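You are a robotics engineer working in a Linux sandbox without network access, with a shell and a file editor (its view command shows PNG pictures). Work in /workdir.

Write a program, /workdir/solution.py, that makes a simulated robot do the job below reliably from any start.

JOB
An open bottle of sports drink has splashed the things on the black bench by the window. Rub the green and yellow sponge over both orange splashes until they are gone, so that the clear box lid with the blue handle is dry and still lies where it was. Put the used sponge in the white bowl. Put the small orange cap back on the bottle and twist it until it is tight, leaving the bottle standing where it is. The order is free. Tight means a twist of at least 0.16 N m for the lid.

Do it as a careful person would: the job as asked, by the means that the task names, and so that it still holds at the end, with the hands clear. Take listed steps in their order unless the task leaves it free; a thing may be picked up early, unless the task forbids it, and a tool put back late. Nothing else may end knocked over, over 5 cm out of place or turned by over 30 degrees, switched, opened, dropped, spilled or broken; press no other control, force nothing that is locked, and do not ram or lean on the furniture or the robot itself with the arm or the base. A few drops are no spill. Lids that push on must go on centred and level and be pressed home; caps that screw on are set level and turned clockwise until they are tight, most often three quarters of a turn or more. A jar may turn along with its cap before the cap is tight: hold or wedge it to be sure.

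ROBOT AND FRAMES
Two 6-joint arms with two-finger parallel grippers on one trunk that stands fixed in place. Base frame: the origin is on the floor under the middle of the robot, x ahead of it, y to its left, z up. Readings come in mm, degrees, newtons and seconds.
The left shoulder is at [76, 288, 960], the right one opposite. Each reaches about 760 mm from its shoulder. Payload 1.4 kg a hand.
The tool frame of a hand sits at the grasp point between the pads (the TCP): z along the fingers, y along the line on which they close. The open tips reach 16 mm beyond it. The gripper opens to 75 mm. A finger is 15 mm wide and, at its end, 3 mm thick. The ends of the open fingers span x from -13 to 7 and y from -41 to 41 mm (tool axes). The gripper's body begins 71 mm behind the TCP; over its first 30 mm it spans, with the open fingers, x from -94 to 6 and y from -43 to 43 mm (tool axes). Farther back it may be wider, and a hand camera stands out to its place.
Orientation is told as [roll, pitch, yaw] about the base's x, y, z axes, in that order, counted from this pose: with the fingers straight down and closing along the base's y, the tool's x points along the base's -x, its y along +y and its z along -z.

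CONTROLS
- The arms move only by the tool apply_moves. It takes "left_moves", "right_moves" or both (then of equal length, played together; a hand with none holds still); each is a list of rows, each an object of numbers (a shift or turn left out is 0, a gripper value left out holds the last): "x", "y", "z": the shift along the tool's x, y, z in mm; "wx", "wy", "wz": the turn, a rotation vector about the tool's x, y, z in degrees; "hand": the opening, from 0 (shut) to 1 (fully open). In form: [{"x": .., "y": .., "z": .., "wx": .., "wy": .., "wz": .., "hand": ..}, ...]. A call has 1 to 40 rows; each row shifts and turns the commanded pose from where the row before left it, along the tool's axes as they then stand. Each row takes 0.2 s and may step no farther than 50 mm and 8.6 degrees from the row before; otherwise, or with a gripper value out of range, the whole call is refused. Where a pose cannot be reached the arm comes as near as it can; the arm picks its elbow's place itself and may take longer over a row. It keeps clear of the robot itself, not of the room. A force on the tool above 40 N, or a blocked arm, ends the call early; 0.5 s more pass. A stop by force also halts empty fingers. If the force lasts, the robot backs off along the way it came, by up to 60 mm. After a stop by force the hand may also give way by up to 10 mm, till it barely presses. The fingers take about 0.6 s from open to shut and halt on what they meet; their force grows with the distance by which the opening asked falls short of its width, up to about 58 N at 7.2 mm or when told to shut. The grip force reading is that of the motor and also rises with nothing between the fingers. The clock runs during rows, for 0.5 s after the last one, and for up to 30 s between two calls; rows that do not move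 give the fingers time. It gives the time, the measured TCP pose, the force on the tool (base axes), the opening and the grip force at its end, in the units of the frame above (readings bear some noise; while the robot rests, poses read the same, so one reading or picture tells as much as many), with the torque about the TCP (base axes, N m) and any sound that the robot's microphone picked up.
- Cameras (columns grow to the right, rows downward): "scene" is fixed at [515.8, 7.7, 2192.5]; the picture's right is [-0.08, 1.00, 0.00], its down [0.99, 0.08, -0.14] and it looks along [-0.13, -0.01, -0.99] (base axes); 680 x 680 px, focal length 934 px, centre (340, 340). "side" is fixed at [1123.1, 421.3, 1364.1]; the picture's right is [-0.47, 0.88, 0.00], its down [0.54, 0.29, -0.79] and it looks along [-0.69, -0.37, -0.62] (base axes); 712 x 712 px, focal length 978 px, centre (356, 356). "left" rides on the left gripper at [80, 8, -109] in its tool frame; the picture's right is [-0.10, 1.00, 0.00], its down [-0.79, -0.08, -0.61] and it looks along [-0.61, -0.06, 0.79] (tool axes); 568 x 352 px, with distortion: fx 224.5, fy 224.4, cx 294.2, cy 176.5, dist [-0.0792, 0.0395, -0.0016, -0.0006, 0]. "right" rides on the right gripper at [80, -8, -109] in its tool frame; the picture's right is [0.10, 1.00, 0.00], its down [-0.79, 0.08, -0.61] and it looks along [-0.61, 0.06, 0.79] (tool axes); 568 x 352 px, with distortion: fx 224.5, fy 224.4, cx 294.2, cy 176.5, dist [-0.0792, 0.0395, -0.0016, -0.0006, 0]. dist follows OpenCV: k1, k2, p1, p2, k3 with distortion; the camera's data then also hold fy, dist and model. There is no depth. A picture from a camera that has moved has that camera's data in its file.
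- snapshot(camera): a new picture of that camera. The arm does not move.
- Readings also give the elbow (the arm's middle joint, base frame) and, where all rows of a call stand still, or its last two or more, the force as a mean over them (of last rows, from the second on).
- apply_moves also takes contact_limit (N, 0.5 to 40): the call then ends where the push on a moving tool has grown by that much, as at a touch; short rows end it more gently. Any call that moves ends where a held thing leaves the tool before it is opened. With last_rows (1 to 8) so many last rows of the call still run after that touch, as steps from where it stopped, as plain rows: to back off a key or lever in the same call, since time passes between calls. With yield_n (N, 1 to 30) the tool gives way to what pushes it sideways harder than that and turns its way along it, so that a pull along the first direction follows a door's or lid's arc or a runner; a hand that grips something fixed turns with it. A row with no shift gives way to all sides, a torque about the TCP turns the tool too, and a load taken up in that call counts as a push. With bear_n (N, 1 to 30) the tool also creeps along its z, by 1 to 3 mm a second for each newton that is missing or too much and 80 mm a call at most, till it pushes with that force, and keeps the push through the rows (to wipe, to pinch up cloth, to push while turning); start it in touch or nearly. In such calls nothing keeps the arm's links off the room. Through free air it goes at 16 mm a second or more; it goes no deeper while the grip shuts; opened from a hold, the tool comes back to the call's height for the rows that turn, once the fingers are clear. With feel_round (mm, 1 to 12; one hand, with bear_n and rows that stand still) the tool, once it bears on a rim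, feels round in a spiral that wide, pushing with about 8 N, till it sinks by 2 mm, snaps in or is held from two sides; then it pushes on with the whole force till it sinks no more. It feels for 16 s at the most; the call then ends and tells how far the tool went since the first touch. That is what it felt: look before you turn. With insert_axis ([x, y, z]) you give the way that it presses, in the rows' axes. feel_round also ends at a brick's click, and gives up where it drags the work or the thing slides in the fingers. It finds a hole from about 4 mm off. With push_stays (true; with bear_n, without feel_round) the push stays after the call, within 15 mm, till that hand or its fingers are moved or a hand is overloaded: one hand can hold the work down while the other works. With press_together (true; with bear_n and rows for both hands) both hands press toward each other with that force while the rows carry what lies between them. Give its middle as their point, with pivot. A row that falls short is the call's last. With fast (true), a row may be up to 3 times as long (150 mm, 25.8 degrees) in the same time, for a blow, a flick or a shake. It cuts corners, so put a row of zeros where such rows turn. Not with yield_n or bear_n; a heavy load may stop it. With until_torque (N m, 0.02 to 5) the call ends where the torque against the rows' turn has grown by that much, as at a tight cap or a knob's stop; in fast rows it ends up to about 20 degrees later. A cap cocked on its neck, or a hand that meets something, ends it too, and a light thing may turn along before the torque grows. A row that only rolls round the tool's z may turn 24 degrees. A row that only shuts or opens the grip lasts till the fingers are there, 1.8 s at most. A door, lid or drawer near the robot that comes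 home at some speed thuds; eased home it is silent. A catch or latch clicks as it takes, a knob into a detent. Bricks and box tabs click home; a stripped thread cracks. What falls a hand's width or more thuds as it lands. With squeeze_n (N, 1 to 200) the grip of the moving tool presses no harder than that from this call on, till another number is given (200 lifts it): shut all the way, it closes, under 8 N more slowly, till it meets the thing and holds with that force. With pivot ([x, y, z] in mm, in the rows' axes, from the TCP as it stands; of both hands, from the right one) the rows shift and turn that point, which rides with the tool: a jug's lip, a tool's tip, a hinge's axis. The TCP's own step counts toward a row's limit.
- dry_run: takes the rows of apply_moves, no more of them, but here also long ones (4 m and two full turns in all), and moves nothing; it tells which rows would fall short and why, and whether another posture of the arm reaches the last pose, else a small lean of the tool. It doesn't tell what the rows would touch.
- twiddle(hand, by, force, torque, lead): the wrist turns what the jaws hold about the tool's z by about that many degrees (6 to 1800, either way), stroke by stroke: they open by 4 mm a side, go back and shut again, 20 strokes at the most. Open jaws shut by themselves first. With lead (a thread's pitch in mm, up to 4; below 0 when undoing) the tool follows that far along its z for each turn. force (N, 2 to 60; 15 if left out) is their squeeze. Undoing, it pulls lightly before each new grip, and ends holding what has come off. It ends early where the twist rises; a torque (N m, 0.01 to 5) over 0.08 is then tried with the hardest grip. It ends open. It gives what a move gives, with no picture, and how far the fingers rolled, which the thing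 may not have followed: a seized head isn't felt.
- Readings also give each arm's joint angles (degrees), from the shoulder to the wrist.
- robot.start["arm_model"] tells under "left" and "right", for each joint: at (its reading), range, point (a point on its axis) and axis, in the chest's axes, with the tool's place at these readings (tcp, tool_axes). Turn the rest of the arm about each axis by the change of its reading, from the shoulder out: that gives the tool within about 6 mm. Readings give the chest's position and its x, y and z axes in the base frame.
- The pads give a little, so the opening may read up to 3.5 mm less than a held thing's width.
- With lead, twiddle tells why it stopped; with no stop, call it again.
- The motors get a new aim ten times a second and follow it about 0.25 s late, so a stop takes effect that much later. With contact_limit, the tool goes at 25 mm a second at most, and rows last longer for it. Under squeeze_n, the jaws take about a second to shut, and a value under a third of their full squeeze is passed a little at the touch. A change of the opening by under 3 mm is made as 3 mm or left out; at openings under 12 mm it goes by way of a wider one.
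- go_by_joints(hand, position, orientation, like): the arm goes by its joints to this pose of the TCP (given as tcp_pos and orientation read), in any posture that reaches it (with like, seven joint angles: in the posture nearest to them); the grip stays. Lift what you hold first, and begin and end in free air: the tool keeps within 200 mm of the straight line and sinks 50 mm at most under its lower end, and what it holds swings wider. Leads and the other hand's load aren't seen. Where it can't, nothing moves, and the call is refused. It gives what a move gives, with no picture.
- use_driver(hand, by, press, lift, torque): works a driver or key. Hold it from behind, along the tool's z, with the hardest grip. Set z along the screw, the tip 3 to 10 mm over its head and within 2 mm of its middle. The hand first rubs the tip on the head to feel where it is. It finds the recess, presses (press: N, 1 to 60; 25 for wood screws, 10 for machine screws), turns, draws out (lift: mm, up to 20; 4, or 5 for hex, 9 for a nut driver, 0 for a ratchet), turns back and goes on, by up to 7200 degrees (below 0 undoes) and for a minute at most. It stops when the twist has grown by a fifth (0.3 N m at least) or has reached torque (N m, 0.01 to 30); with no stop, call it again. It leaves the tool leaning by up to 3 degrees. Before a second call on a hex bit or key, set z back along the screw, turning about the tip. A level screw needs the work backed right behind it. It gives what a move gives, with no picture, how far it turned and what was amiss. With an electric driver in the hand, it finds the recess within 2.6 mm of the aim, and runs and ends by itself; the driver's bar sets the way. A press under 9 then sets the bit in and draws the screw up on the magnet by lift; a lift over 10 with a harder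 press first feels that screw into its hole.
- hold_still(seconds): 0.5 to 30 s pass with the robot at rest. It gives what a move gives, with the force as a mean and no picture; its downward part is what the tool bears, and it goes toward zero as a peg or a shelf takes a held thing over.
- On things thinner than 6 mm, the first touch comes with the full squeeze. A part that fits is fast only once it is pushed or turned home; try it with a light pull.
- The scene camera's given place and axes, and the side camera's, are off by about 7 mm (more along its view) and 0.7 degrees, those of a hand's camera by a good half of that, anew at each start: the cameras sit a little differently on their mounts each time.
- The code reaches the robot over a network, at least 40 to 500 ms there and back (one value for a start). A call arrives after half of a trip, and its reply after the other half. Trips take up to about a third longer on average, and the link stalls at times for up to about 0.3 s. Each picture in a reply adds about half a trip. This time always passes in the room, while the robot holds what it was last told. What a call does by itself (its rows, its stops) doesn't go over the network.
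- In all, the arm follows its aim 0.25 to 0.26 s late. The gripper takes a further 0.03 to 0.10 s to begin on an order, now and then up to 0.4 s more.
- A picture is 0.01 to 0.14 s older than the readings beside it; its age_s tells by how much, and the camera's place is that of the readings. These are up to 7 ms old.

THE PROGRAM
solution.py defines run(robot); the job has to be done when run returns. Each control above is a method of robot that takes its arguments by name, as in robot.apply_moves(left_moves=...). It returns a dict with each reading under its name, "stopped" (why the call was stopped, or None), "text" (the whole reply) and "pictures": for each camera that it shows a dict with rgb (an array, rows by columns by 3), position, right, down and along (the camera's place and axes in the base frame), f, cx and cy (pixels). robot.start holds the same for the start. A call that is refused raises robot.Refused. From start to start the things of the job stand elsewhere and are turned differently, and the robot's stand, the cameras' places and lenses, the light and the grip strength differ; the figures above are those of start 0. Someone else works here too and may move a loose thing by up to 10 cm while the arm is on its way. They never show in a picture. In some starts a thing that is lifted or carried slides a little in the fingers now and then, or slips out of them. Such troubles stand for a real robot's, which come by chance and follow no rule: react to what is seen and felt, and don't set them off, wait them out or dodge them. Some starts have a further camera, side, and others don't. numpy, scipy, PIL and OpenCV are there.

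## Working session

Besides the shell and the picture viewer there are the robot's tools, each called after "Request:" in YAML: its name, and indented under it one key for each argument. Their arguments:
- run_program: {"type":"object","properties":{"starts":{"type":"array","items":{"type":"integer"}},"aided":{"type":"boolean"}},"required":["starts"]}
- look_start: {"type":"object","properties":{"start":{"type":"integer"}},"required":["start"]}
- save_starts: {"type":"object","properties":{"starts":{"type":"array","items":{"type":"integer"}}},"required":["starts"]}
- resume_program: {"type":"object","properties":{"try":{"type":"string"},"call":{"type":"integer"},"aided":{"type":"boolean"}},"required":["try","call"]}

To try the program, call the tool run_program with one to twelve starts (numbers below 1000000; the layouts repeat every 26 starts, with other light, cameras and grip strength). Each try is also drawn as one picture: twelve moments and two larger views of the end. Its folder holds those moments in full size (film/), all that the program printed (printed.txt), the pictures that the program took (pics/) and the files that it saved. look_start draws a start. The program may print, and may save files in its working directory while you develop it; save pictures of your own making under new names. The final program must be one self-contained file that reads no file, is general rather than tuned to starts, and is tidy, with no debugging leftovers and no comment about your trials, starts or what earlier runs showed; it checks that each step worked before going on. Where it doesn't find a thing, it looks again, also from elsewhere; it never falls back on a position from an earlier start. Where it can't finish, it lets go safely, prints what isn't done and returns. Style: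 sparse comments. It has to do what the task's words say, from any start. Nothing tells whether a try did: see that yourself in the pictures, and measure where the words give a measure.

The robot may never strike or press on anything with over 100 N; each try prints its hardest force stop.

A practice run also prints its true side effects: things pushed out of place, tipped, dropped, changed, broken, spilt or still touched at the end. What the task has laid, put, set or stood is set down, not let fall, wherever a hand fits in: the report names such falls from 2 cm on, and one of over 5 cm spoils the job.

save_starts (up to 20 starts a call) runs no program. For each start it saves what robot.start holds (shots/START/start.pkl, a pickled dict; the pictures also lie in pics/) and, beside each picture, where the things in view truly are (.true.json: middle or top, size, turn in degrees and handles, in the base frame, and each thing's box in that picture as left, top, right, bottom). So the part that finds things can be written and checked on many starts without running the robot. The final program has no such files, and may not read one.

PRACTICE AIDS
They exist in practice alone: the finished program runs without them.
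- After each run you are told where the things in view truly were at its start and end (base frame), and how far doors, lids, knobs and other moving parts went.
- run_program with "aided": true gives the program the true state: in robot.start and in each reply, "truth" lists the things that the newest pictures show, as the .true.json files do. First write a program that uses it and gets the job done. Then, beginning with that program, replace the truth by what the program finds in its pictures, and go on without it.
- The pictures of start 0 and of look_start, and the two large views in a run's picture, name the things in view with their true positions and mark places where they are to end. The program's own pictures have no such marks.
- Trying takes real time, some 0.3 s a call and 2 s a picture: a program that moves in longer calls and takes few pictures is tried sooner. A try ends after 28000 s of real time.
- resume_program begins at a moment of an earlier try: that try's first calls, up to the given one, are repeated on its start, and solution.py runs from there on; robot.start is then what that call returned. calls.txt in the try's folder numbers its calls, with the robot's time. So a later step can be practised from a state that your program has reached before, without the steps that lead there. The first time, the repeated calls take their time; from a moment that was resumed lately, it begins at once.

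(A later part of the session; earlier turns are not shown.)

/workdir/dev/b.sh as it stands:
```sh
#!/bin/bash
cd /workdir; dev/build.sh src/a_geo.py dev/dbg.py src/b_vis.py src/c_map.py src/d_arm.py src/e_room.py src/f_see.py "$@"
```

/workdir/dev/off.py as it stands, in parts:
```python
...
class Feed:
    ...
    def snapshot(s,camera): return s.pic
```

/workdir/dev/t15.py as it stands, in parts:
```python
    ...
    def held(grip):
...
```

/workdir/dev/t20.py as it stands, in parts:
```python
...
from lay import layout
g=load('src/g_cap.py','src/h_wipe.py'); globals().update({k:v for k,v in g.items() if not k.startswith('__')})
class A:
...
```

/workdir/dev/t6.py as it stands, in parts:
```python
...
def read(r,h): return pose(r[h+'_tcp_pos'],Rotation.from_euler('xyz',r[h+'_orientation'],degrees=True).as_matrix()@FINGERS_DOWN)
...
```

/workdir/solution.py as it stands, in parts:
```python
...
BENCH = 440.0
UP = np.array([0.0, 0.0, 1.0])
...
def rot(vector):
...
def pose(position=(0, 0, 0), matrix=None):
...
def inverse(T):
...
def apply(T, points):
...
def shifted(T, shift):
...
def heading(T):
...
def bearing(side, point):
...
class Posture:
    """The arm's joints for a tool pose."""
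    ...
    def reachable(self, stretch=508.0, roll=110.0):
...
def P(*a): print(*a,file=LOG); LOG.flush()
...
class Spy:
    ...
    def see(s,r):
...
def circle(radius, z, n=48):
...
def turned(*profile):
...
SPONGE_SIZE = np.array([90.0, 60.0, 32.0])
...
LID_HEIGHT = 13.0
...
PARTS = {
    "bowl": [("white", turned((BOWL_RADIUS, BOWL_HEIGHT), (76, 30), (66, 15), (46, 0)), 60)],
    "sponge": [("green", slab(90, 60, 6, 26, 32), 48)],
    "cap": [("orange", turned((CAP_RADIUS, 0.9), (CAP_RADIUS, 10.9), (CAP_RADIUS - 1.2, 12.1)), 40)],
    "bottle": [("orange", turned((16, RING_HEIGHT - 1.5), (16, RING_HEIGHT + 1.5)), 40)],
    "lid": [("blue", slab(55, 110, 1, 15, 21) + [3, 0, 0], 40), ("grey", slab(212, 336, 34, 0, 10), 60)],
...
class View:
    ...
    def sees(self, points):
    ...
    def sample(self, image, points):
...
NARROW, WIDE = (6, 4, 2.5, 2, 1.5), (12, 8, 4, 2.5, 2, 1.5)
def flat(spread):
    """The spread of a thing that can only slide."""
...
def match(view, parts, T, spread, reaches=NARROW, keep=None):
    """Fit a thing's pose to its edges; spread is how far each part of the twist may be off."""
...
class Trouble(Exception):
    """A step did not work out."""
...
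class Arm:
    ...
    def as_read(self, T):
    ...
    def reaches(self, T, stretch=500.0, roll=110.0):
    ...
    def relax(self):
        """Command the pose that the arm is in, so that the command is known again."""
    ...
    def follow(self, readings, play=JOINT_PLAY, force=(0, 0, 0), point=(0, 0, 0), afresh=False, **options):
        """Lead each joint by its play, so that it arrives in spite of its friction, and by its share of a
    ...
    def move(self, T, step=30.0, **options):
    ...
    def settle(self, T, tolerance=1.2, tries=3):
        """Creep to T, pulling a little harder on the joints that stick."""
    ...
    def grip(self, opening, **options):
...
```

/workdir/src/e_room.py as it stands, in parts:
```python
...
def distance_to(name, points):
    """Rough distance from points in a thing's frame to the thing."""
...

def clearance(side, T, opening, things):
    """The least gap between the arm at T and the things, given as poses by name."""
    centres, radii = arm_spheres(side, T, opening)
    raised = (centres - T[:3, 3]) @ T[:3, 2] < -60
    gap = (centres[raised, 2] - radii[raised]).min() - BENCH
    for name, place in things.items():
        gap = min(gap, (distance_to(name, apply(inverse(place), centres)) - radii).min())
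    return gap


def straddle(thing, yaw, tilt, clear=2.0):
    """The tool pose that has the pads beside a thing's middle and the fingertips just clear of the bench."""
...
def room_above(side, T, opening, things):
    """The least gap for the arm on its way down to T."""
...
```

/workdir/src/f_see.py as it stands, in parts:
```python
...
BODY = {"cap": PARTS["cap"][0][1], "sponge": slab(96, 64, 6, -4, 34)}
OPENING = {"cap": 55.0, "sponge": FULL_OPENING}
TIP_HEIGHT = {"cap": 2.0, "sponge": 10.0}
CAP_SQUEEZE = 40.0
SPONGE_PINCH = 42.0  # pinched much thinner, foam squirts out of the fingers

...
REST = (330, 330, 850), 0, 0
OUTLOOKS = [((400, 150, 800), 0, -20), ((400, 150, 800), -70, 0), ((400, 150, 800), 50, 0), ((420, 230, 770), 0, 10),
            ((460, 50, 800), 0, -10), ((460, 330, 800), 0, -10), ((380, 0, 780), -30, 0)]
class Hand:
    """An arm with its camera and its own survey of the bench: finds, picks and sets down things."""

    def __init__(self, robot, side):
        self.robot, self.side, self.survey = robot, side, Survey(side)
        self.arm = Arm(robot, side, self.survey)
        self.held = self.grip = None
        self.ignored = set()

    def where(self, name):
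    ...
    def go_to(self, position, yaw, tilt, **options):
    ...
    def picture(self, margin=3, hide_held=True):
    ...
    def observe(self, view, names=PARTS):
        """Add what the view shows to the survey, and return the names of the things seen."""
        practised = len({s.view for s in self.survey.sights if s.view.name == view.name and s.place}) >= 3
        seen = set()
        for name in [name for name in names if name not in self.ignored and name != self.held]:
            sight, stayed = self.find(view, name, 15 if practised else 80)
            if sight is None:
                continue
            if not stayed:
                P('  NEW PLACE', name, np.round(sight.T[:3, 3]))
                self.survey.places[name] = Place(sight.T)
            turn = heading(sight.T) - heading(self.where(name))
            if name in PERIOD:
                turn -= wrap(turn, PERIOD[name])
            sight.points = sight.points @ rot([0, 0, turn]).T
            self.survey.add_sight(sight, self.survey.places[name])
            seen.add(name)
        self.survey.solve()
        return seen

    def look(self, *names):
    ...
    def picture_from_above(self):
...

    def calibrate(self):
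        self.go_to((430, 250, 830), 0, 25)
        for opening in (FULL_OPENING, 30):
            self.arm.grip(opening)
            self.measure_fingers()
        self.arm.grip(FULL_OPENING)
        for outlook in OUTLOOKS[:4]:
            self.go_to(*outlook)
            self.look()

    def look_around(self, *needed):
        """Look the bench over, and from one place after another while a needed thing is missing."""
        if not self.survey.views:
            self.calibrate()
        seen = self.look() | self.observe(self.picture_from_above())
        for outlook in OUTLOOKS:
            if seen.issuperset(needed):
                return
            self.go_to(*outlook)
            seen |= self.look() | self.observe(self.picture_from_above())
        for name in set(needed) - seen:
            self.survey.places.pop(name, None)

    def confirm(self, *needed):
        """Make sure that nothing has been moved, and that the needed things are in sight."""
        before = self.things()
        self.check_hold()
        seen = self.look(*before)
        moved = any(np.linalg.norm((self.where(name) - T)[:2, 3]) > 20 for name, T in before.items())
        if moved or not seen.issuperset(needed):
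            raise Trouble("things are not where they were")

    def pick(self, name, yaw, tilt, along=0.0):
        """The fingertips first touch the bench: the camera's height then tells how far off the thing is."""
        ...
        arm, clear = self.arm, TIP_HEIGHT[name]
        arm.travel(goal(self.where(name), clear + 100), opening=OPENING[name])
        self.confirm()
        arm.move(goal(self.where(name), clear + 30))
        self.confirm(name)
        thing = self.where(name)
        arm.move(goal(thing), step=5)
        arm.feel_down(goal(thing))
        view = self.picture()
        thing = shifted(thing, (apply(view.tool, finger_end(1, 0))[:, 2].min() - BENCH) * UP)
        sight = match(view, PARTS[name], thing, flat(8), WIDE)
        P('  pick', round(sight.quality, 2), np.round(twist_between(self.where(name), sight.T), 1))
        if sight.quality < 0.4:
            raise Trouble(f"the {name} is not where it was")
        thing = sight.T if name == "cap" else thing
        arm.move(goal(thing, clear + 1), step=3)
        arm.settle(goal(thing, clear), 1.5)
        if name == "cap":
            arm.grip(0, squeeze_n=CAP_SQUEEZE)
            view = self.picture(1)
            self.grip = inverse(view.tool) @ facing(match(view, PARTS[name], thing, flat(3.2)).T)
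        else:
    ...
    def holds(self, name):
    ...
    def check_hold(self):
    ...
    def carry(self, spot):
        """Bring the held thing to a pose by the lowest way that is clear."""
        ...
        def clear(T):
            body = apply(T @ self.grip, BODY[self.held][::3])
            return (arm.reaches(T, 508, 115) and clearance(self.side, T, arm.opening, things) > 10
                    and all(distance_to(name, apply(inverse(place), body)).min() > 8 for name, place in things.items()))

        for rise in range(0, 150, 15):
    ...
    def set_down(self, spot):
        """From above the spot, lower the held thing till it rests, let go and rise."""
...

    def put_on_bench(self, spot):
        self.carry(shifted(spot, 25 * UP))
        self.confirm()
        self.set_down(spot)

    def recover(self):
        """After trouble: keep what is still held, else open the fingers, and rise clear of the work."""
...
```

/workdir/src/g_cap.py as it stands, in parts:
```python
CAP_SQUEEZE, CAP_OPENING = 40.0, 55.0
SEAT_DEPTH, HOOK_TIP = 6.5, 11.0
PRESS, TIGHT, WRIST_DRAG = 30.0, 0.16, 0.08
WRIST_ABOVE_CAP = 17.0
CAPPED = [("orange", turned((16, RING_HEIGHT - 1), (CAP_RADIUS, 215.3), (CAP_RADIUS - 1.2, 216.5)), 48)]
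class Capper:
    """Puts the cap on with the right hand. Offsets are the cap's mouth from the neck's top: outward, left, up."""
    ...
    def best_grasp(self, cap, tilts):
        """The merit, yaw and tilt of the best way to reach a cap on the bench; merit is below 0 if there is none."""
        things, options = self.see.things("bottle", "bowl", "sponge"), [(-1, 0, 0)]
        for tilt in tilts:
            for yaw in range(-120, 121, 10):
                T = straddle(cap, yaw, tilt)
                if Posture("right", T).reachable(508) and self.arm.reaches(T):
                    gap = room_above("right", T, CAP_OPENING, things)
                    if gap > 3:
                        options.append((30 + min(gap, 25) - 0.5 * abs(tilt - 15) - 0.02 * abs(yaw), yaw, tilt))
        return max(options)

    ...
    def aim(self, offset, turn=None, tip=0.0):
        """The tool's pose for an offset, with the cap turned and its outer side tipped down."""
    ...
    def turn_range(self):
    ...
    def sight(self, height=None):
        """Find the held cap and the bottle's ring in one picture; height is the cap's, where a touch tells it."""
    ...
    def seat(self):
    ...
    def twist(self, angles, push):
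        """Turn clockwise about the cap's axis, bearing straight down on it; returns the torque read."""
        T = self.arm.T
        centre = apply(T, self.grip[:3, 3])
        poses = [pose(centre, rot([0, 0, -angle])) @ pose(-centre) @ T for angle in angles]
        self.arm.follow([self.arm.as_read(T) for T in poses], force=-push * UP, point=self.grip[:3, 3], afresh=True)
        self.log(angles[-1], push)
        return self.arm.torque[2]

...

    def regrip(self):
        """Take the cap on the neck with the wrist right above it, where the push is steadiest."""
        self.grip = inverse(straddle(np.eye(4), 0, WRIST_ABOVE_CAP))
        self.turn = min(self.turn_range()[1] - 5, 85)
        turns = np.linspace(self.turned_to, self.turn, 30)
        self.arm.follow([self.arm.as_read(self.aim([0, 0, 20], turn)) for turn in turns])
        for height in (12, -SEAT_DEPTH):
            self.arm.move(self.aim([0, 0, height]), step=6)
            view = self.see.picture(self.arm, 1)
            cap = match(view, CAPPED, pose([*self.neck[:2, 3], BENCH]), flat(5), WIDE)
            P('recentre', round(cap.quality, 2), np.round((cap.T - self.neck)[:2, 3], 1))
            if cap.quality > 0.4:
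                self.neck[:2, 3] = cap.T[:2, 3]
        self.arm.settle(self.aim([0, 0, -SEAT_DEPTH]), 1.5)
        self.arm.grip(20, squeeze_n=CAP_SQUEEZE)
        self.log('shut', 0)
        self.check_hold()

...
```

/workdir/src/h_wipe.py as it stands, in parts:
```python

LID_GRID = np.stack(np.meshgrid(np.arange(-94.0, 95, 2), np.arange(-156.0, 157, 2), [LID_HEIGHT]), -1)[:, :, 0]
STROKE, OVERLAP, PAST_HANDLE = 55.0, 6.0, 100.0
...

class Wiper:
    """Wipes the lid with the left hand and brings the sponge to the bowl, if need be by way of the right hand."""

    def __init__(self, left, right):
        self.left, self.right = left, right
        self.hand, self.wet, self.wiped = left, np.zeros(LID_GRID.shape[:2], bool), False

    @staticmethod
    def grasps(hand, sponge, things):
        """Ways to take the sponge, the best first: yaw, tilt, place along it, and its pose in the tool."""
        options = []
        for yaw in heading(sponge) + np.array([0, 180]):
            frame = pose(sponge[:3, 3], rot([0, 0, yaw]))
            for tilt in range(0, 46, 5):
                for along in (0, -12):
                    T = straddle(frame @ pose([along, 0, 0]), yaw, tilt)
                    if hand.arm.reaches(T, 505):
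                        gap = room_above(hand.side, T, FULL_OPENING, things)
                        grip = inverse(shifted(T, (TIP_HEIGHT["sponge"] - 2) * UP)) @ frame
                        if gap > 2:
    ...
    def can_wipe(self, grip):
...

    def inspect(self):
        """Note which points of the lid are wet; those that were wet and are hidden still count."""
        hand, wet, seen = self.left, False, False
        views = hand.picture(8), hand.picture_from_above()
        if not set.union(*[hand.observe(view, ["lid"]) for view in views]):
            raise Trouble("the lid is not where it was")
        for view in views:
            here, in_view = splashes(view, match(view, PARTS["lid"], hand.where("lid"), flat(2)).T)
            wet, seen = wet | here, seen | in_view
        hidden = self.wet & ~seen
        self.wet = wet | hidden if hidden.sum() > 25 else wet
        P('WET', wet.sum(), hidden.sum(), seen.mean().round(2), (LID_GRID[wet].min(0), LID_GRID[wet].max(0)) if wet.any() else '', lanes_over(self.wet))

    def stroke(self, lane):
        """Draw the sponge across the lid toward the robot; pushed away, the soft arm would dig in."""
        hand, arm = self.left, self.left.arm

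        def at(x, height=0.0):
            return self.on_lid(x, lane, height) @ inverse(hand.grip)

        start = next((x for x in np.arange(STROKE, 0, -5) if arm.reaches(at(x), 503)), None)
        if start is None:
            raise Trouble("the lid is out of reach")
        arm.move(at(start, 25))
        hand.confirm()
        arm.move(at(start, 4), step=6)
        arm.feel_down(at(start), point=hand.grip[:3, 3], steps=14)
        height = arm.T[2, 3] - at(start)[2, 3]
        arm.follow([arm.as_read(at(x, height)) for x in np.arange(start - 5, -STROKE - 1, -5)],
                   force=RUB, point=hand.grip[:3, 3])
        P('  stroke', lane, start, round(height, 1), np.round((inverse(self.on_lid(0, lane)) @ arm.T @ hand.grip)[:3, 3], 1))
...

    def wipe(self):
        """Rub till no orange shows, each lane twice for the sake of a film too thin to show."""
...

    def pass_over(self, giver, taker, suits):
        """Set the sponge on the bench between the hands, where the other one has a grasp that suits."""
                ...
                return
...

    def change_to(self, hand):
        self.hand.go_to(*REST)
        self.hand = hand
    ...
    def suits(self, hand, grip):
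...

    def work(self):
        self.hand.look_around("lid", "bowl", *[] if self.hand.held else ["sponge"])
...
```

```bash
cd /workdir; python - <<'EOF'
s=open('src/f_see.py').read()
s=s.replace('''        practised = len({s.view for s in self.survey.sights if s.view.name == view.name and s.place}) >= 3
''','''        earlier = {sight.view for sight in self.survey.sights if sight.view.name == view.name and sight.place}
        practised = len(earlier) >= (1 if view.name == "scene" else 3)
''')
s=s.replace('''        seen = self.look(*before)
        moved =''','''        view = self.picture()
        seen = self.observe(view, before)
        if not seen.issuperset(needed):
            seen |= self.observe(self.picture_from_above(), before)
            seen |= {name for name in needed if match(view, PARTS[name], self.where(name), flat(3)).quality > 0.35}
        moved =''')
s=s.replace('''    def put_on_bench(self, spot):
''','''    def free_spots(self):
        """Clear places on the bench, no nearer its edges than other things, to set the held thing down."""
        things, body, options = self.things(), BODY[self.held][::3], []
        feet = np.vstack([apply(T, circle(FOOT[name], 0, 12)) for name, T in things.items()])
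        low, high = feet.min(0) + FOOT[self.held], feet.max(0) - FOOT[self.held]
        for x in np.arange(low[0], high[0], 20):
            for y in np.arange(low[1], high[1], 20):
                for swing in (0, -30, 30, -60, 60):
                    spot = pose([x, y, BENCH], rot([0, 0, bearing(self.side, np.array([x, y])) + swing]))
                    gap = gap_between(apply(spot, body), things)
                    if gap > 15:
                        way = np.linalg.norm((spot - self.arm.T)[:2, 3])
                        options.append((min(gap, 35) - 0.05 * (way + abs(swing)), spot))
        for _, spot in sorted(options, key=lambda option: -option[0]):
            T = spot @ inverse(self.grip)
            if self.arm.reaches(T) and room_above(self.side, T, OPENING[self.held], things) > 8:
                yield spot

    def put_on_bench(self, spot=None):
        spot = next(self.free_spots(), None) if spot is None else spot
        if spot is None:
            raise Trouble(f"no room to set the {self.held} down")
''')
s=s.replace('''            body = apply(T @ self.grip, BODY[self.held][::3])
            return (arm.reaches(T, 508, 115) and clearance(self.side, T, arm.opening, things) > 10
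                    and all(distance_to(name, apply(inverse(place), body)).min() > 8 for name, place in things.items()))
''','''            return (arm.reaches(T, 508, 115) and clearance(self.side, T, arm.opening, things) > 10
                    and gap_between(apply(T @ self.grip, BODY[self.held][::3]), things) > 8)
''')
s=s.replace('''CAP_SQUEEZE = 40.0
''','''FOOT = {"cap": 16.0, "sponge": 45.0, "bottle": 32.0, "bowl": 46.0, "lid": 106.0}
CAP_SQUEEZE = 40.0
''')
s=s.replace('''    def calibrate(self):''','''    def calibrate(self):
        """Pictures of the fingers and of the things from several sides tell the arm's and the camera's errors."""''')
s=s.replace('''        if not self.survey.views:
            self.calibrate()''','''        if not self.calibrated:
            self.calibrate()''').replace('''            self.go_to(*outlook)
            self.look()
''','''            self.go_to(*outlook)
            self.look()
        self.calibrated = True
''').replace("self.ignored = set()","self.calibrated, self.ignored = False, set()")
open('src/f_see.py','w').write(s)

s=open('src/e_room.py').read()
s=s.replace('''def clearance(side''','''def gap_between(points, things, radii=0.0):
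    """The least gap between spheres and the things, which are given as poses by name."""
    return min([(distance_to(name, apply(inverse(T), points)) - radii).min() for name, T in things.items()] + [1e3])


def clearance(side''').replace('''    """The least gap between the arm at T and the things, given as poses by name."""
''','''    """The least gap between the arm at T and the things or the bench."""
''').replace('''    gap = (centres[raised, 2] - radii[raised]).min() - BENCH
    for name, place in things.items():
        gap = min(gap, (distance_to(name, apply(inverse(place), centres)) - radii).min())
    return gap
''','''    return min((centres[raised, 2] - radii[raised]).min() - BENCH, gap_between(centres, things, radii))
''')
open('src/e_room.py','w').write(s)

s=open('src/h_wipe.py').read()
a=s.index('LID_GRID ='); b=s.index('class Wiper')
s=s[:a]+'''LID_GRID = np.stack(np.meshgrid(np.arange(-86.0, 87, 2), np.arange(-148.0, 149, 2), [LID_HEIGHT]), -1)[:, :, 0]
LID_ENDS = (abs(LID_GRID[..., 1]) > 66) & (abs(LID_GRID[..., :2]).sum(-1) < 220)
STROKE, OVERLAP, LANE_RANGE = 55.0, 6.0, (100.0, 125.0)
RUB = np.array([-1.5, 0.0, -3.0])


def grown(mask, cells):
    return cv2.dilate(mask.astype(np.uint8), np.ones((2 * cells + 1,) * 2, np.uint8)) > 0


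def splashes(view, lid):
    """How orange the points of the lid's grid are, and which of them are in view and free of glare."""
    points = apply(lid, LID_GRID)
    rgb, seen = cv2.GaussianBlur(view.sample(view.rgb, points), (0, 0), 0.8), view.sees(points)
    if not (seen & LID_ENDS).any():
        return 0.0, seen & LID_ENDS
    grey, warmth = rgb.mean(-1), -np.diff(rgb)
    usual = np.median(grey[seen & LID_ENDS])
    tone = (warmth - np.percentile(warmth[seen & LID_ENDS], 30, axis=0)).min(-1) / (usual + 30)
    seen = LID_ENDS & ~grown(~seen | (grey > 2 * usual), 2)
    P('   tone', view.name, np.round(np.percentile(tone[seen], [90, 99, 99.9, 100]), 2) if seen.any() else '', seen.mean().round(2), usual.round())
    return tone * seen, seen


def lanes_over(wet):
    """Where along the lid the sponge has to cross it to cover the wet points and miss the handle."""
    lanes = []
    for sign in (-1, 1):
        y = sign * LID_GRID[wet][:, 1]
        y, half = y[y > 0], SPONGE_SIZE[1] / 2 - OVERLAP
        if len(y):
            ends = [y.min() + half, y.max() - half] if np.ptp(y) > 2 * half else [(y.min() + y.max()) / 2]
            lanes += list(sign * np.clip(ends, *LANE_RANGE))
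    return lanes


'''+s[b:]
a=s.index('    def inspect'); b=s.index('    def stroke')
s=s[:a]+'''    def inspect(self):
        """Note which points of the lid are wet. Where it was wet, a faint tint counts, and so does being hidden."""
        hand = self.left
        views = hand.picture(8), hand.picture_from_above()
        if not set.union(*[hand.observe(view, ["lid"]) for view in views]):
            raise Trouble("the lid is not where it was")
        (near, in_near), (far, in_far) = [splashes(view, match(view, PARTS["lid"], hand.where("lid"), flat(2)).T)
                                          for view in views]
        tone, hidden = np.maximum(near, far) * LID_ENDS, self.wet & ~in_near & ~in_far
        self.wet = (tone > 0.2) | (tone > 0.07) & grown(self.wet, 2) | hidden & (hidden.sum() > 25)
        P('WET', self.wet.sum(), hidden.sum(), np.round(lanes_over(self.wet)))

'''+s[b:]
a=s.index('    def pass_over'); b=s.index('    def change_to')
s=s[:a]+'''    def pass_over(self, taker):
        """Set the sponge on the bench where the hand that needs it has a grasp that suits."""
        for spot in self.hand.free_spots():
            if any(self.suits(taker, grasp[3]) for grasp in self.grasps(taker, spot, self.hand.things())):
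                P('PASS', spot[:2, 3], heading(spot))
                self.hand.put_on_bench(spot)
                return self.change_to(taker)
        raise Trouble("no room to pass the sponge on")

'''+s[b:]
s=s.replace('''    @staticmethod
    def into_bowl(hand, grip):
        """The sponge's pose in the bowl's frame that the arm reaches best, or None."""
        bowl, things = hand.where("bowl"), hand.things("sponge")
''','''    def into_bowl(self, hand, grip):
        """The sponge's pose in the bowl's frame that this hand reaches best, or None."""
        bowl, things = self.hand.where("bowl"), self.hand.things("sponge")
''')
a=s.index('    def work')
s=s[:a]+'''    def lay_in_bowl(self, inside):
        hand = self.hand
        hand.carry(shifted(hand.where("bowl") @ inside, 60 * UP))
        hand.confirm("bowl")
        hand.set_down(hand.where("bowl") @ inside)
        view = hand.picture()
        rgb = view.sample(view.rgb, apply(hand.where("bowl"), turned((10, 38), (20, 38), (30, 38)))[None])[0]
        P('IN BOWL', np.mean(rgb[:, 1] - rgb[:, 2] > 0.15 * (rgb.mean(1) + 30)))
        if np.mean(rgb[:, 1] - rgb[:, 2] > 0.15 * (rgb.mean(1) + 30)) < 0.3:
            raise Trouble("the sponge is not in the bowl")
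        self.right.ignored |= {"sponge"}
        self.right.survey.places.pop("sponge", None)

    def work(self):
        self.hand.look_around("bowl", *[] if self.hand.held else ["sponge"], *[] if self.wiped else ["lid"])
        for outlook in OUTLOOKS:
            if not self.wiped and not self.wet.any():
                self.left.go_to(*outlook)
                self.inspect()
        self.wiped = self.wiped or not self.wet.any()
        for _ in range(4):
            hand, other = self.hand, self.right if self.hand is self.left else self.left
            if not hand.held:
                self.fetch()
            if not self.wiped and hand is self.left and self.can_wipe(hand.grip):
                self.wipe()
                self.wiped = True
            inside = self.into_bowl(hand, hand.grip) if self.wiped else None
            if inside is not None:
                return self.lay_in_bowl(inside)
            self.pass_over(other if self.wiped else self.left)
        raise Trouble("the sponge does not get to the bowl")
'''
open('src/h_wipe.py','w').write(s)

s=open('src/g_cap.py').read()
s=s.replace('CAP_SQUEEZE, CAP_OPENING = 40.0, 55.0\n','')
a=s.index('    def __init__'); b=s.index('    def aim')
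s=s[:a]+'''    def __init__(self, hand):
        self.hand, self.arm = hand, hand.arm
        self.neck = self.turn = None
        self.on_neck, self.total = False, 0.0

    def best_grasp(self, cap, tilts):
        """The merit, yaw and tilt of the best way to reach a cap on the bench; merit is below 0 if there is none."""
        things, options = self.hand.things("cap"), [(-1, 0, 0)]
        for tilt in tilts:
            for yaw in range(-120, 121, 10):
                T = straddle(cap, yaw, tilt)
                if Posture("right", T).reachable(508) and self.arm.reaches(T):
                    gap = room_above("right", T, OPENING["cap"], things)
                    if gap > 3:
                        options.append((30 + min(gap, 25) - 0.5 * abs(tilt - 15) - 0.02 * abs(yaw), yaw, tilt))
        return max(options)

    def fetch(self):
        """Take the cap; a hand that has to lean far for it sees the neck badly, so it first brings it nearer."""
        hand = self.hand
        for again in (False, True):
            merit, yaw, tilt = self.best_grasp(hand.where("cap"), range(0, 21, 5))
            if merit < 0:
                merit, yaw, tilt = self.best_grasp(hand.where("cap"), range(25, 51, 5))
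            P('grasp', merit, yaw, tilt)
            if merit < 0:
                raise Trouble("no room for the hand at the cap")
            hand.pick("cap", yaw, tilt)
            if tilt <= 20 or again:
                return
            spot = next((spot for spot in hand.free_spots() if self.best_grasp(spot, (5, 15))[0] > 40), None)
            if spot is None:
                return
            hand.put_on_bench(spot)
            hand.look_around("cap")

'''+s[b:]
s=s.replace('self.see.','self.hand.').replace('self.grip','self.hand.grip').replace('self.check_hold()','self.hand.check_hold()')
s=s.replace('self.hand.picture(self.arm, 1, held=False)','self.hand.picture(1, hide_held=False)').replace('self.hand.picture(self.arm, 1)','self.hand.picture(1)')
s=s.replace('''            self.hand.check_hold()
            if not self.hand.look(self.arm, "bottle"):
                raise Trouble("the bottle is not where it was")
''','''            self.hand.confirm("bottle")
''')
s=s.replace('''                del self.hand.held["right"]
''','''                self.hand.held, self.on_neck, self.total = None, True, 0.0
''')
s=s.replace('''        self.log(angles[-1], push)
''','')
a=s.index('    def regrip')
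s=s[:a]+'''    def find_cap(self):
        """Centre on the cap where it sits on the neck."""
        view = self.hand.picture(1)
        cap = match(view, CAPPED, pose([*self.neck[:2, 3], BENCH]), flat(5), WIDE)
        top = apply(cap.T, turned((5, 216), (10, 216)))[None]
        tone = np.median(view.sample(view.colour["orange"] / (view.colour["grey"] + 30), top))
        P('recentre', round(cap.quality, 2), np.round((cap.T - self.neck)[:2, 3], 1), round(tone, 2))
        if tone < 0.25:
            self.on_neck = False
            raise Trouble("the cap is not on the bottle")
        if cap.quality > 0.4:
            self.neck[:2, 3] = cap.T[:2, 3]

    def regrip(self):
        """Take the cap on the neck with the wrist right above it, where the push is steadiest."""
        self.hand.grip = inverse(straddle(np.eye(4), 0, WRIST_ABOVE_CAP))
        self.turn = min(self.turn_range()[1] - 5, 85)
        turns = np.linspace(self.turned_to, self.turn, 30)
        self.arm.follow([self.arm.as_read(self.aim([0, 0, 20], turn)) for turn in turns])
        for height in (12, -SEAT_DEPTH):
            self.arm.move(self.aim([0, 0, height]), step=6)
            self.find_cap()
        self.arm.settle(self.aim([0, 0, -SEAT_DEPTH]), 1.5)
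        self.arm.grip(20, squeeze_n=CAP_SQUEEZE)
        if not self.hand.holds("cap"):
            raise Trouble("the fingers missed the cap")

    def screw(self):
        self.arm.relax()
        for _ in range(6):
            angle, twist = self.stroke(PRESS + 3 * (self.total > 230))
            self.total += angle
            P('STROKE', round(angle), round(self.total), round(twist, 2))
            if twist > TIGHT and self.total > 180:
                return self.find_cap()
            self.regrip()
        raise Trouble("the cap does not come tight")

    def work(self):
        hand = self.hand
        if self.on_neck:
            self.regrip()
        else:
            if hand.held:
                hand.look_around("bottle")
                hand.put_on_bench()
            hand.look_around("cap", "bottle")
            self.fetch()
            self.seat()
        self.screw()
'''
open('src/g_cap.py','w').write(s)
EOF
cat > src/i_run.py <<'EOF'


def carry_out(robot, job, tries=6):
    """Work at a job, starting over after trouble. Returns None, or what kept it from being done."""
    problem = None
    for _ in range(tries):
        try:
            if problem:
                job.hand.recover()
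            return job.work()
        except (Trouble, robot.Refused) as trouble:
            problem = str(trouble)
            P('TROUBLE', problem); print('trouble:', problem)
    return problem


def withdraw(robot, hand, troubled):
    """Set down whatever is still held, and take the hand away."""
    for _ in range(3):
        try:
            if troubled:
                hand.recover()
            if hand.held:
                hand.put_on_bench()
            return hand.go_to(*REST)
        except (Trouble, robot.Refused) as trouble:
            troubled = True
            P('TROUBLE withdraw', trouble)


def run(robot):
    robot = Spy(robot)
    left, right = Hand(robot, "left"), Hand(robot, "right")
    robot.arms = [left.arm, right.arm]; robot.watch = ['sponge', 'plastic bowl']
    withdraw(robot, right, False)
    wiper = Wiper(left, right)
    problem = carry_out(robot, wiper)
    withdraw(robot, wiper.hand, problem)
    if not wiper.wiped or wiper.wet.any():
        print("Not done: the lid is not dry.")
    if problem:
        print(f"Not done: the sponge is not in the bowl ({problem}).")
    robot.watch = ['lid', 'orange sports drink bottle']
    problem = carry_out(robot, Capper(right))
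    withdraw(robot, right, problem)
    if problem:
        print(f"Not done: the cap is not tight on the bottle ({problem}).")
    robot.snapshot(camera='scene')
EOF
cat > dev/all.sh <<'EOF'
#!/bin/bash
cd /workdir; dev/b.sh src/h_wipe.py src/g_cap.py src/i_run.py
EOF
chmod +x dev/all.sh; dev/all.sh; python -m pyflakes solution.py 2>/dev/null | head; grep -n "self.log\|self.see" solution.py
```

```text
1456 solution.py
```

Request:
run_program:
  starts: [0,18,20,42,31,2]
  aided: true

```text
start 0: the program ran to its end; ended at 352 s after 232 calls; force stops 0; side effects: none; picture: runs/031_start0/film.png
truly, at the start (base frame, mm): sponge middle [398.0, 100.0, 456.0]; plastic bowl middle [446.0, -58.0, 463.0], turned 85.0 degrees; orange sports drink bottle middle [400.0, -244.0, 546.0], turned -19.0 degrees; lid middle [530.0, -200.0, 447.0], turned 90.0 degrees
truly, at the end (base frame, mm): sponge middle [439.0, -50.0, 465.0]; plastic bowl middle [444.0, -56.0, 463.0], turned 85.0 degrees; orange sports drink bottle middle [397.0, -244.0, 546.0], turned -23.0 degrees; lid middle [397.0, -244.0, 650.0], turned -72.0 degrees; bench box carry handle middle [483.0, 330.0, 458.0], turned to -0.0 degrees (shut 0.0, open 92.0); box lid middle [470.0, 330.0, 447.0], turned 90.0 degrees
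truly, parts that move: bench box carry handle turns from 0 (shut) to 92 (open) degrees: -0 at the start, -0 to -0 on the way, -0 at the end; bench box left latch turns from 0 (shut) to 150 (open) degrees: 148 at the start, 148 to 148 on the way, 148 at the end; bench box right latch turns from 0 (shut) to 150 (open) degrees: 148 at the start, 148 to 148 on the way, 148 at the end

start 18: the program ran to its end; ended at 363 s after 278 calls; force stops 0; side effects: none; picture: runs/031_start18/film.png
truly, at the start (base frame, mm): sponge middle [392.0, 75.0, 456.0]; plastic bowl middle [537.0, -63.0, 463.0], turned 87.0 degrees; orange sports drink bottle middle [450.0, -250.0, 546.0], turned 146.0 degrees
truly, at the end (base frame, mm): sponge middle [539.0, -60.0, 464.0]; plastic bowl middle [537.0, -63.0, 463.0], turned 87.0 degrees; orange sports drink bottle middle [447.0, -248.0, 546.0], turned 138.0 degrees; lid middle [447.0, -248.0, 650.0], turned -56.0 degrees; bench box carry handle middle [483.0, 330.0, 458.0], turned to -0.0 degrees (shut 0.0, open 92.0); box lid middle [470.0, 330.0, 447.0], turned 90.0 degrees; bench box right latch middle [297.0, 650.0, 559.0], turned to 148.0 degrees (shut 0.0, open 150.0)
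truly, parts that move: bench box carry handle turns from 0 (shut) to 92 (open) degrees: -0 at the start, -0 to -0 on the way, -0 at the end; bench box left latch turns from 0 (shut) to 150 (open) degrees: 148 at the start, 148 to 148 on the way, 148 at the end; bench box right latch turns from 0 (shut) to 150 (open) degrees: 148 at the start, 148 to 148 on the way, 148 at the end
trouble: the sponge is not in the bowl
trouble: no room for the hand at the sponge
trouble: no room for the hand at the sponge
trouble: no room for the hand at the sponge
trouble: no room for the hand at the sponge
trouble: no room for the hand at the sponge
Not done: the sponge is not in the bowl (no room for the hand at the sponge).

start 20: the program ran to its end; ended at 488 s after 309 calls; force stops 0; side effects: none; picture: runs/031_start20/film.png
truly, at the start (base frame, mm): sponge middle [488.0, 95.0, 456.0]; plastic bowl middle [519.0, -69.0, 463.0], turned -177.0 degrees; orange sports drink bottle middle [493.0, -288.0, 546.0], turned -12.0 degrees
truly, at the end (base frame, mm): sponge middle [514.0, -60.0, 464.0]; plastic bowl middle [515.0, -65.0, 463.0], turned -177.0 degrees; orange sports drink bottle middle [489.0, -288.0, 546.0], turned -19.0 degrees; lid middle [489.0, -288.0, 650.0], turned -178.0 degrees; bench box right latch middle [347.0, 650.0, 559.0], turned to 148.0 degrees (shut 0.0, open 150.0); bench box carry handle middle [533.0, 330.0, 458.0], turned to -0.0 degrees (shut 0.0, open 92.0); box lid middle [520.0, 330.0, 447.0], turned 90.0 degrees
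truly, parts that move: bench box carry handle turns from 0 (shut) to 92 (open) degrees: -0 at the start, -0 to -0 on the way, -0 at the end; bench box left latch turns from 0 (shut) to 150 (open) degrees: 148 at the start, 148 to 148 on the way, 148 at the end; bench box right latch turns from 0 (shut) to 150 (open) degrees: 148 at the start, 148 to 148 on the way, 148 at the end
trouble: the sponge is not in the bowl
trouble: no room for the hand at the sponge
trouble: no room for the hand at the sponge
trouble: no room for the hand at the sponge
trouble: no room for the hand at the sponge
trouble: no room for the hand at the sponge
Not done: the sponge is not in the bowl (no room for the hand at the sponge).

start 42: the program ran to its end; ended at 368 s after 244 calls; force stops 0; side effects: none; picture: runs/031_start42/film.png
truly, at the start (base frame, mm): sponge middle [395.0, 55.0, 456.0]; plastic bowl middle [435.0, -116.0, 463.0], turned 12.0 degrees; orange sports drink bottle middle [437.0, -364.0, 546.0], turned -129.0 degrees; lid middle [530.0, -250.0, 447.0], turned 90.0 degrees
truly, at the end (base frame, mm): sponge middle [432.0, -113.0, 463.0]; plastic bowl middle [432.0, -113.0, 463.0], turned 12.0 degrees; orange sports drink bottle middle [433.0, -363.0, 546.0], turned -137.0 degrees; lid middle [433.0, -363.0, 650.0], turned -96.0 degrees; bench box carry handle middle [483.0, 280.0, 458.0], turned to -0.0 degrees (shut 0.0, open 92.0); box lid middle [470.0, 280.0, 447.0], turned 90.0 degrees; storage box middle [470.0, 600.0, 520.0], turned -180.0 degrees
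truly, parts that move: bench box carry handle turns from 0 (shut) to 92 (open) degrees: -0 at the start, -0 to -0 on the way, -0 at the end; bench box right latch turns from 0 (shut) to 150 (open) degrees: 148 at the start, 148 to 148 on the way, 148 at the end; bench box left latch turns from 0 (shut) to 150 (open) degrees: 148 at the start, 148 to 148 on the way, 148 at the end

start 31: the program ran to its end; ended at 430 s after 253 calls; force stops 0; side effects: none; picture: runs/031_start31/film.png
truly, at the start (base frame, mm): sponge middle [491.0, 133.0, 456.0]; plastic bowl middle [489.0, -27.0, 463.0], turned -87.0 degrees; orange sports drink bottle middle [407.0, -173.0, 546.0], turned -3.0 degrees; lid middle [530.0, -150.0, 447.0], turned 90.0 degrees
truly, at the end (base frame, mm): sponge middle [485.0, -21.0, 464.0]; plastic bowl middle [486.0, -24.0, 463.0], turned -86.0 degrees; orange sports drink bottle middle [398.0, -178.0, 546.0], turned -18.0 degrees; lid middle [398.0, -178.0, 650.0], turned -155.0 degrees; bench box carry handle middle [483.0, 380.0, 458.0], turned to -0.0 degrees (shut 0.0, open 92.0); box lid middle [470.0, 380.0, 447.0], turned 90.0 degrees
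truly, parts that move: bench box carry handle turns from 0 (shut) to 92 (open) degrees: -0 at the start, -0 to -0 on the way, -0 at the end; bench box left latch turns from 0 (shut) to 150 (open) degrees: 148 at the start, 148 to 148 on the way, 148 at the end
trouble: stopped in row 2 (right hand): the arm was blocked; the commanded pose is now the measured one

start 2: the program ran to its end; ended at 337 s after 238 calls; force stops 0; side effects: none; picture: runs/031_start2/film.png
truly, at the start (base frame, mm): sponge middle [447.0, 146.0, 456.0]; plastic bowl middle [441.0, -18.0, 463.0], turned 92.0 degrees; orange sports drink bottle middle [397.0, -209.0, 546.0], turned 55.0 degrees; bench box carry handle middle [483.0, 380.0, 458.0], turned to -0.0 degrees (shut 0.0, open 92.0); box lid middle [470.0, 380.0, 447.0], turned 90.0 degrees
truly, at the end (base frame, mm): sponge middle [469.0, -61.0, 465.0]; plastic bowl middle [472.0, -67.0, 463.0], turned 92.0 degrees; orange sports drink bottle middle [397.0, -209.0, 546.0], turned 55.0 degrees; bench box carry handle middle [483.0, 380.0, 458.0], turned to -0.0 degrees (shut 0.0, open 92.0); box lid middle [470.0, 380.0, 447.0], turned 90.0 degrees
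truly, parts that move: bench box carry handle turns from 0 (shut) to 92 (open) degrees: -0 at the start, -0 to -0 on the way, -0 at the end; bench box left latch turns from 0 (shut) to 150 (open) degrees: 148 at the start, 148 to 148 on the way, 148 at the end
trouble: stopped in row 1 (left hand): the held thing left the tool; the commanded pose is now the measured one
trouble: stopped in row 2 (left hand): the held thing left the tool; the commanded pose is now the measured one
trouble: things are not where they were
trouble: no room for the hand at the sponge
trouble: the sponge is not in the bowl
trouble: no room for the hand at the sponge
Not done: the sponge is not in the bowl (no room for the hand at the sponge).
trouble: no room for the hand at the cap
trouble: no room for the hand at the cap
trouble: no room for the hand at the cap
trouble: no room for the hand at the cap
trouble: no room for the hand at the cap
trouble: no room for the hand at the cap
Not done: the cap is not tight on the bottle (no room for the hand at the cap).
```

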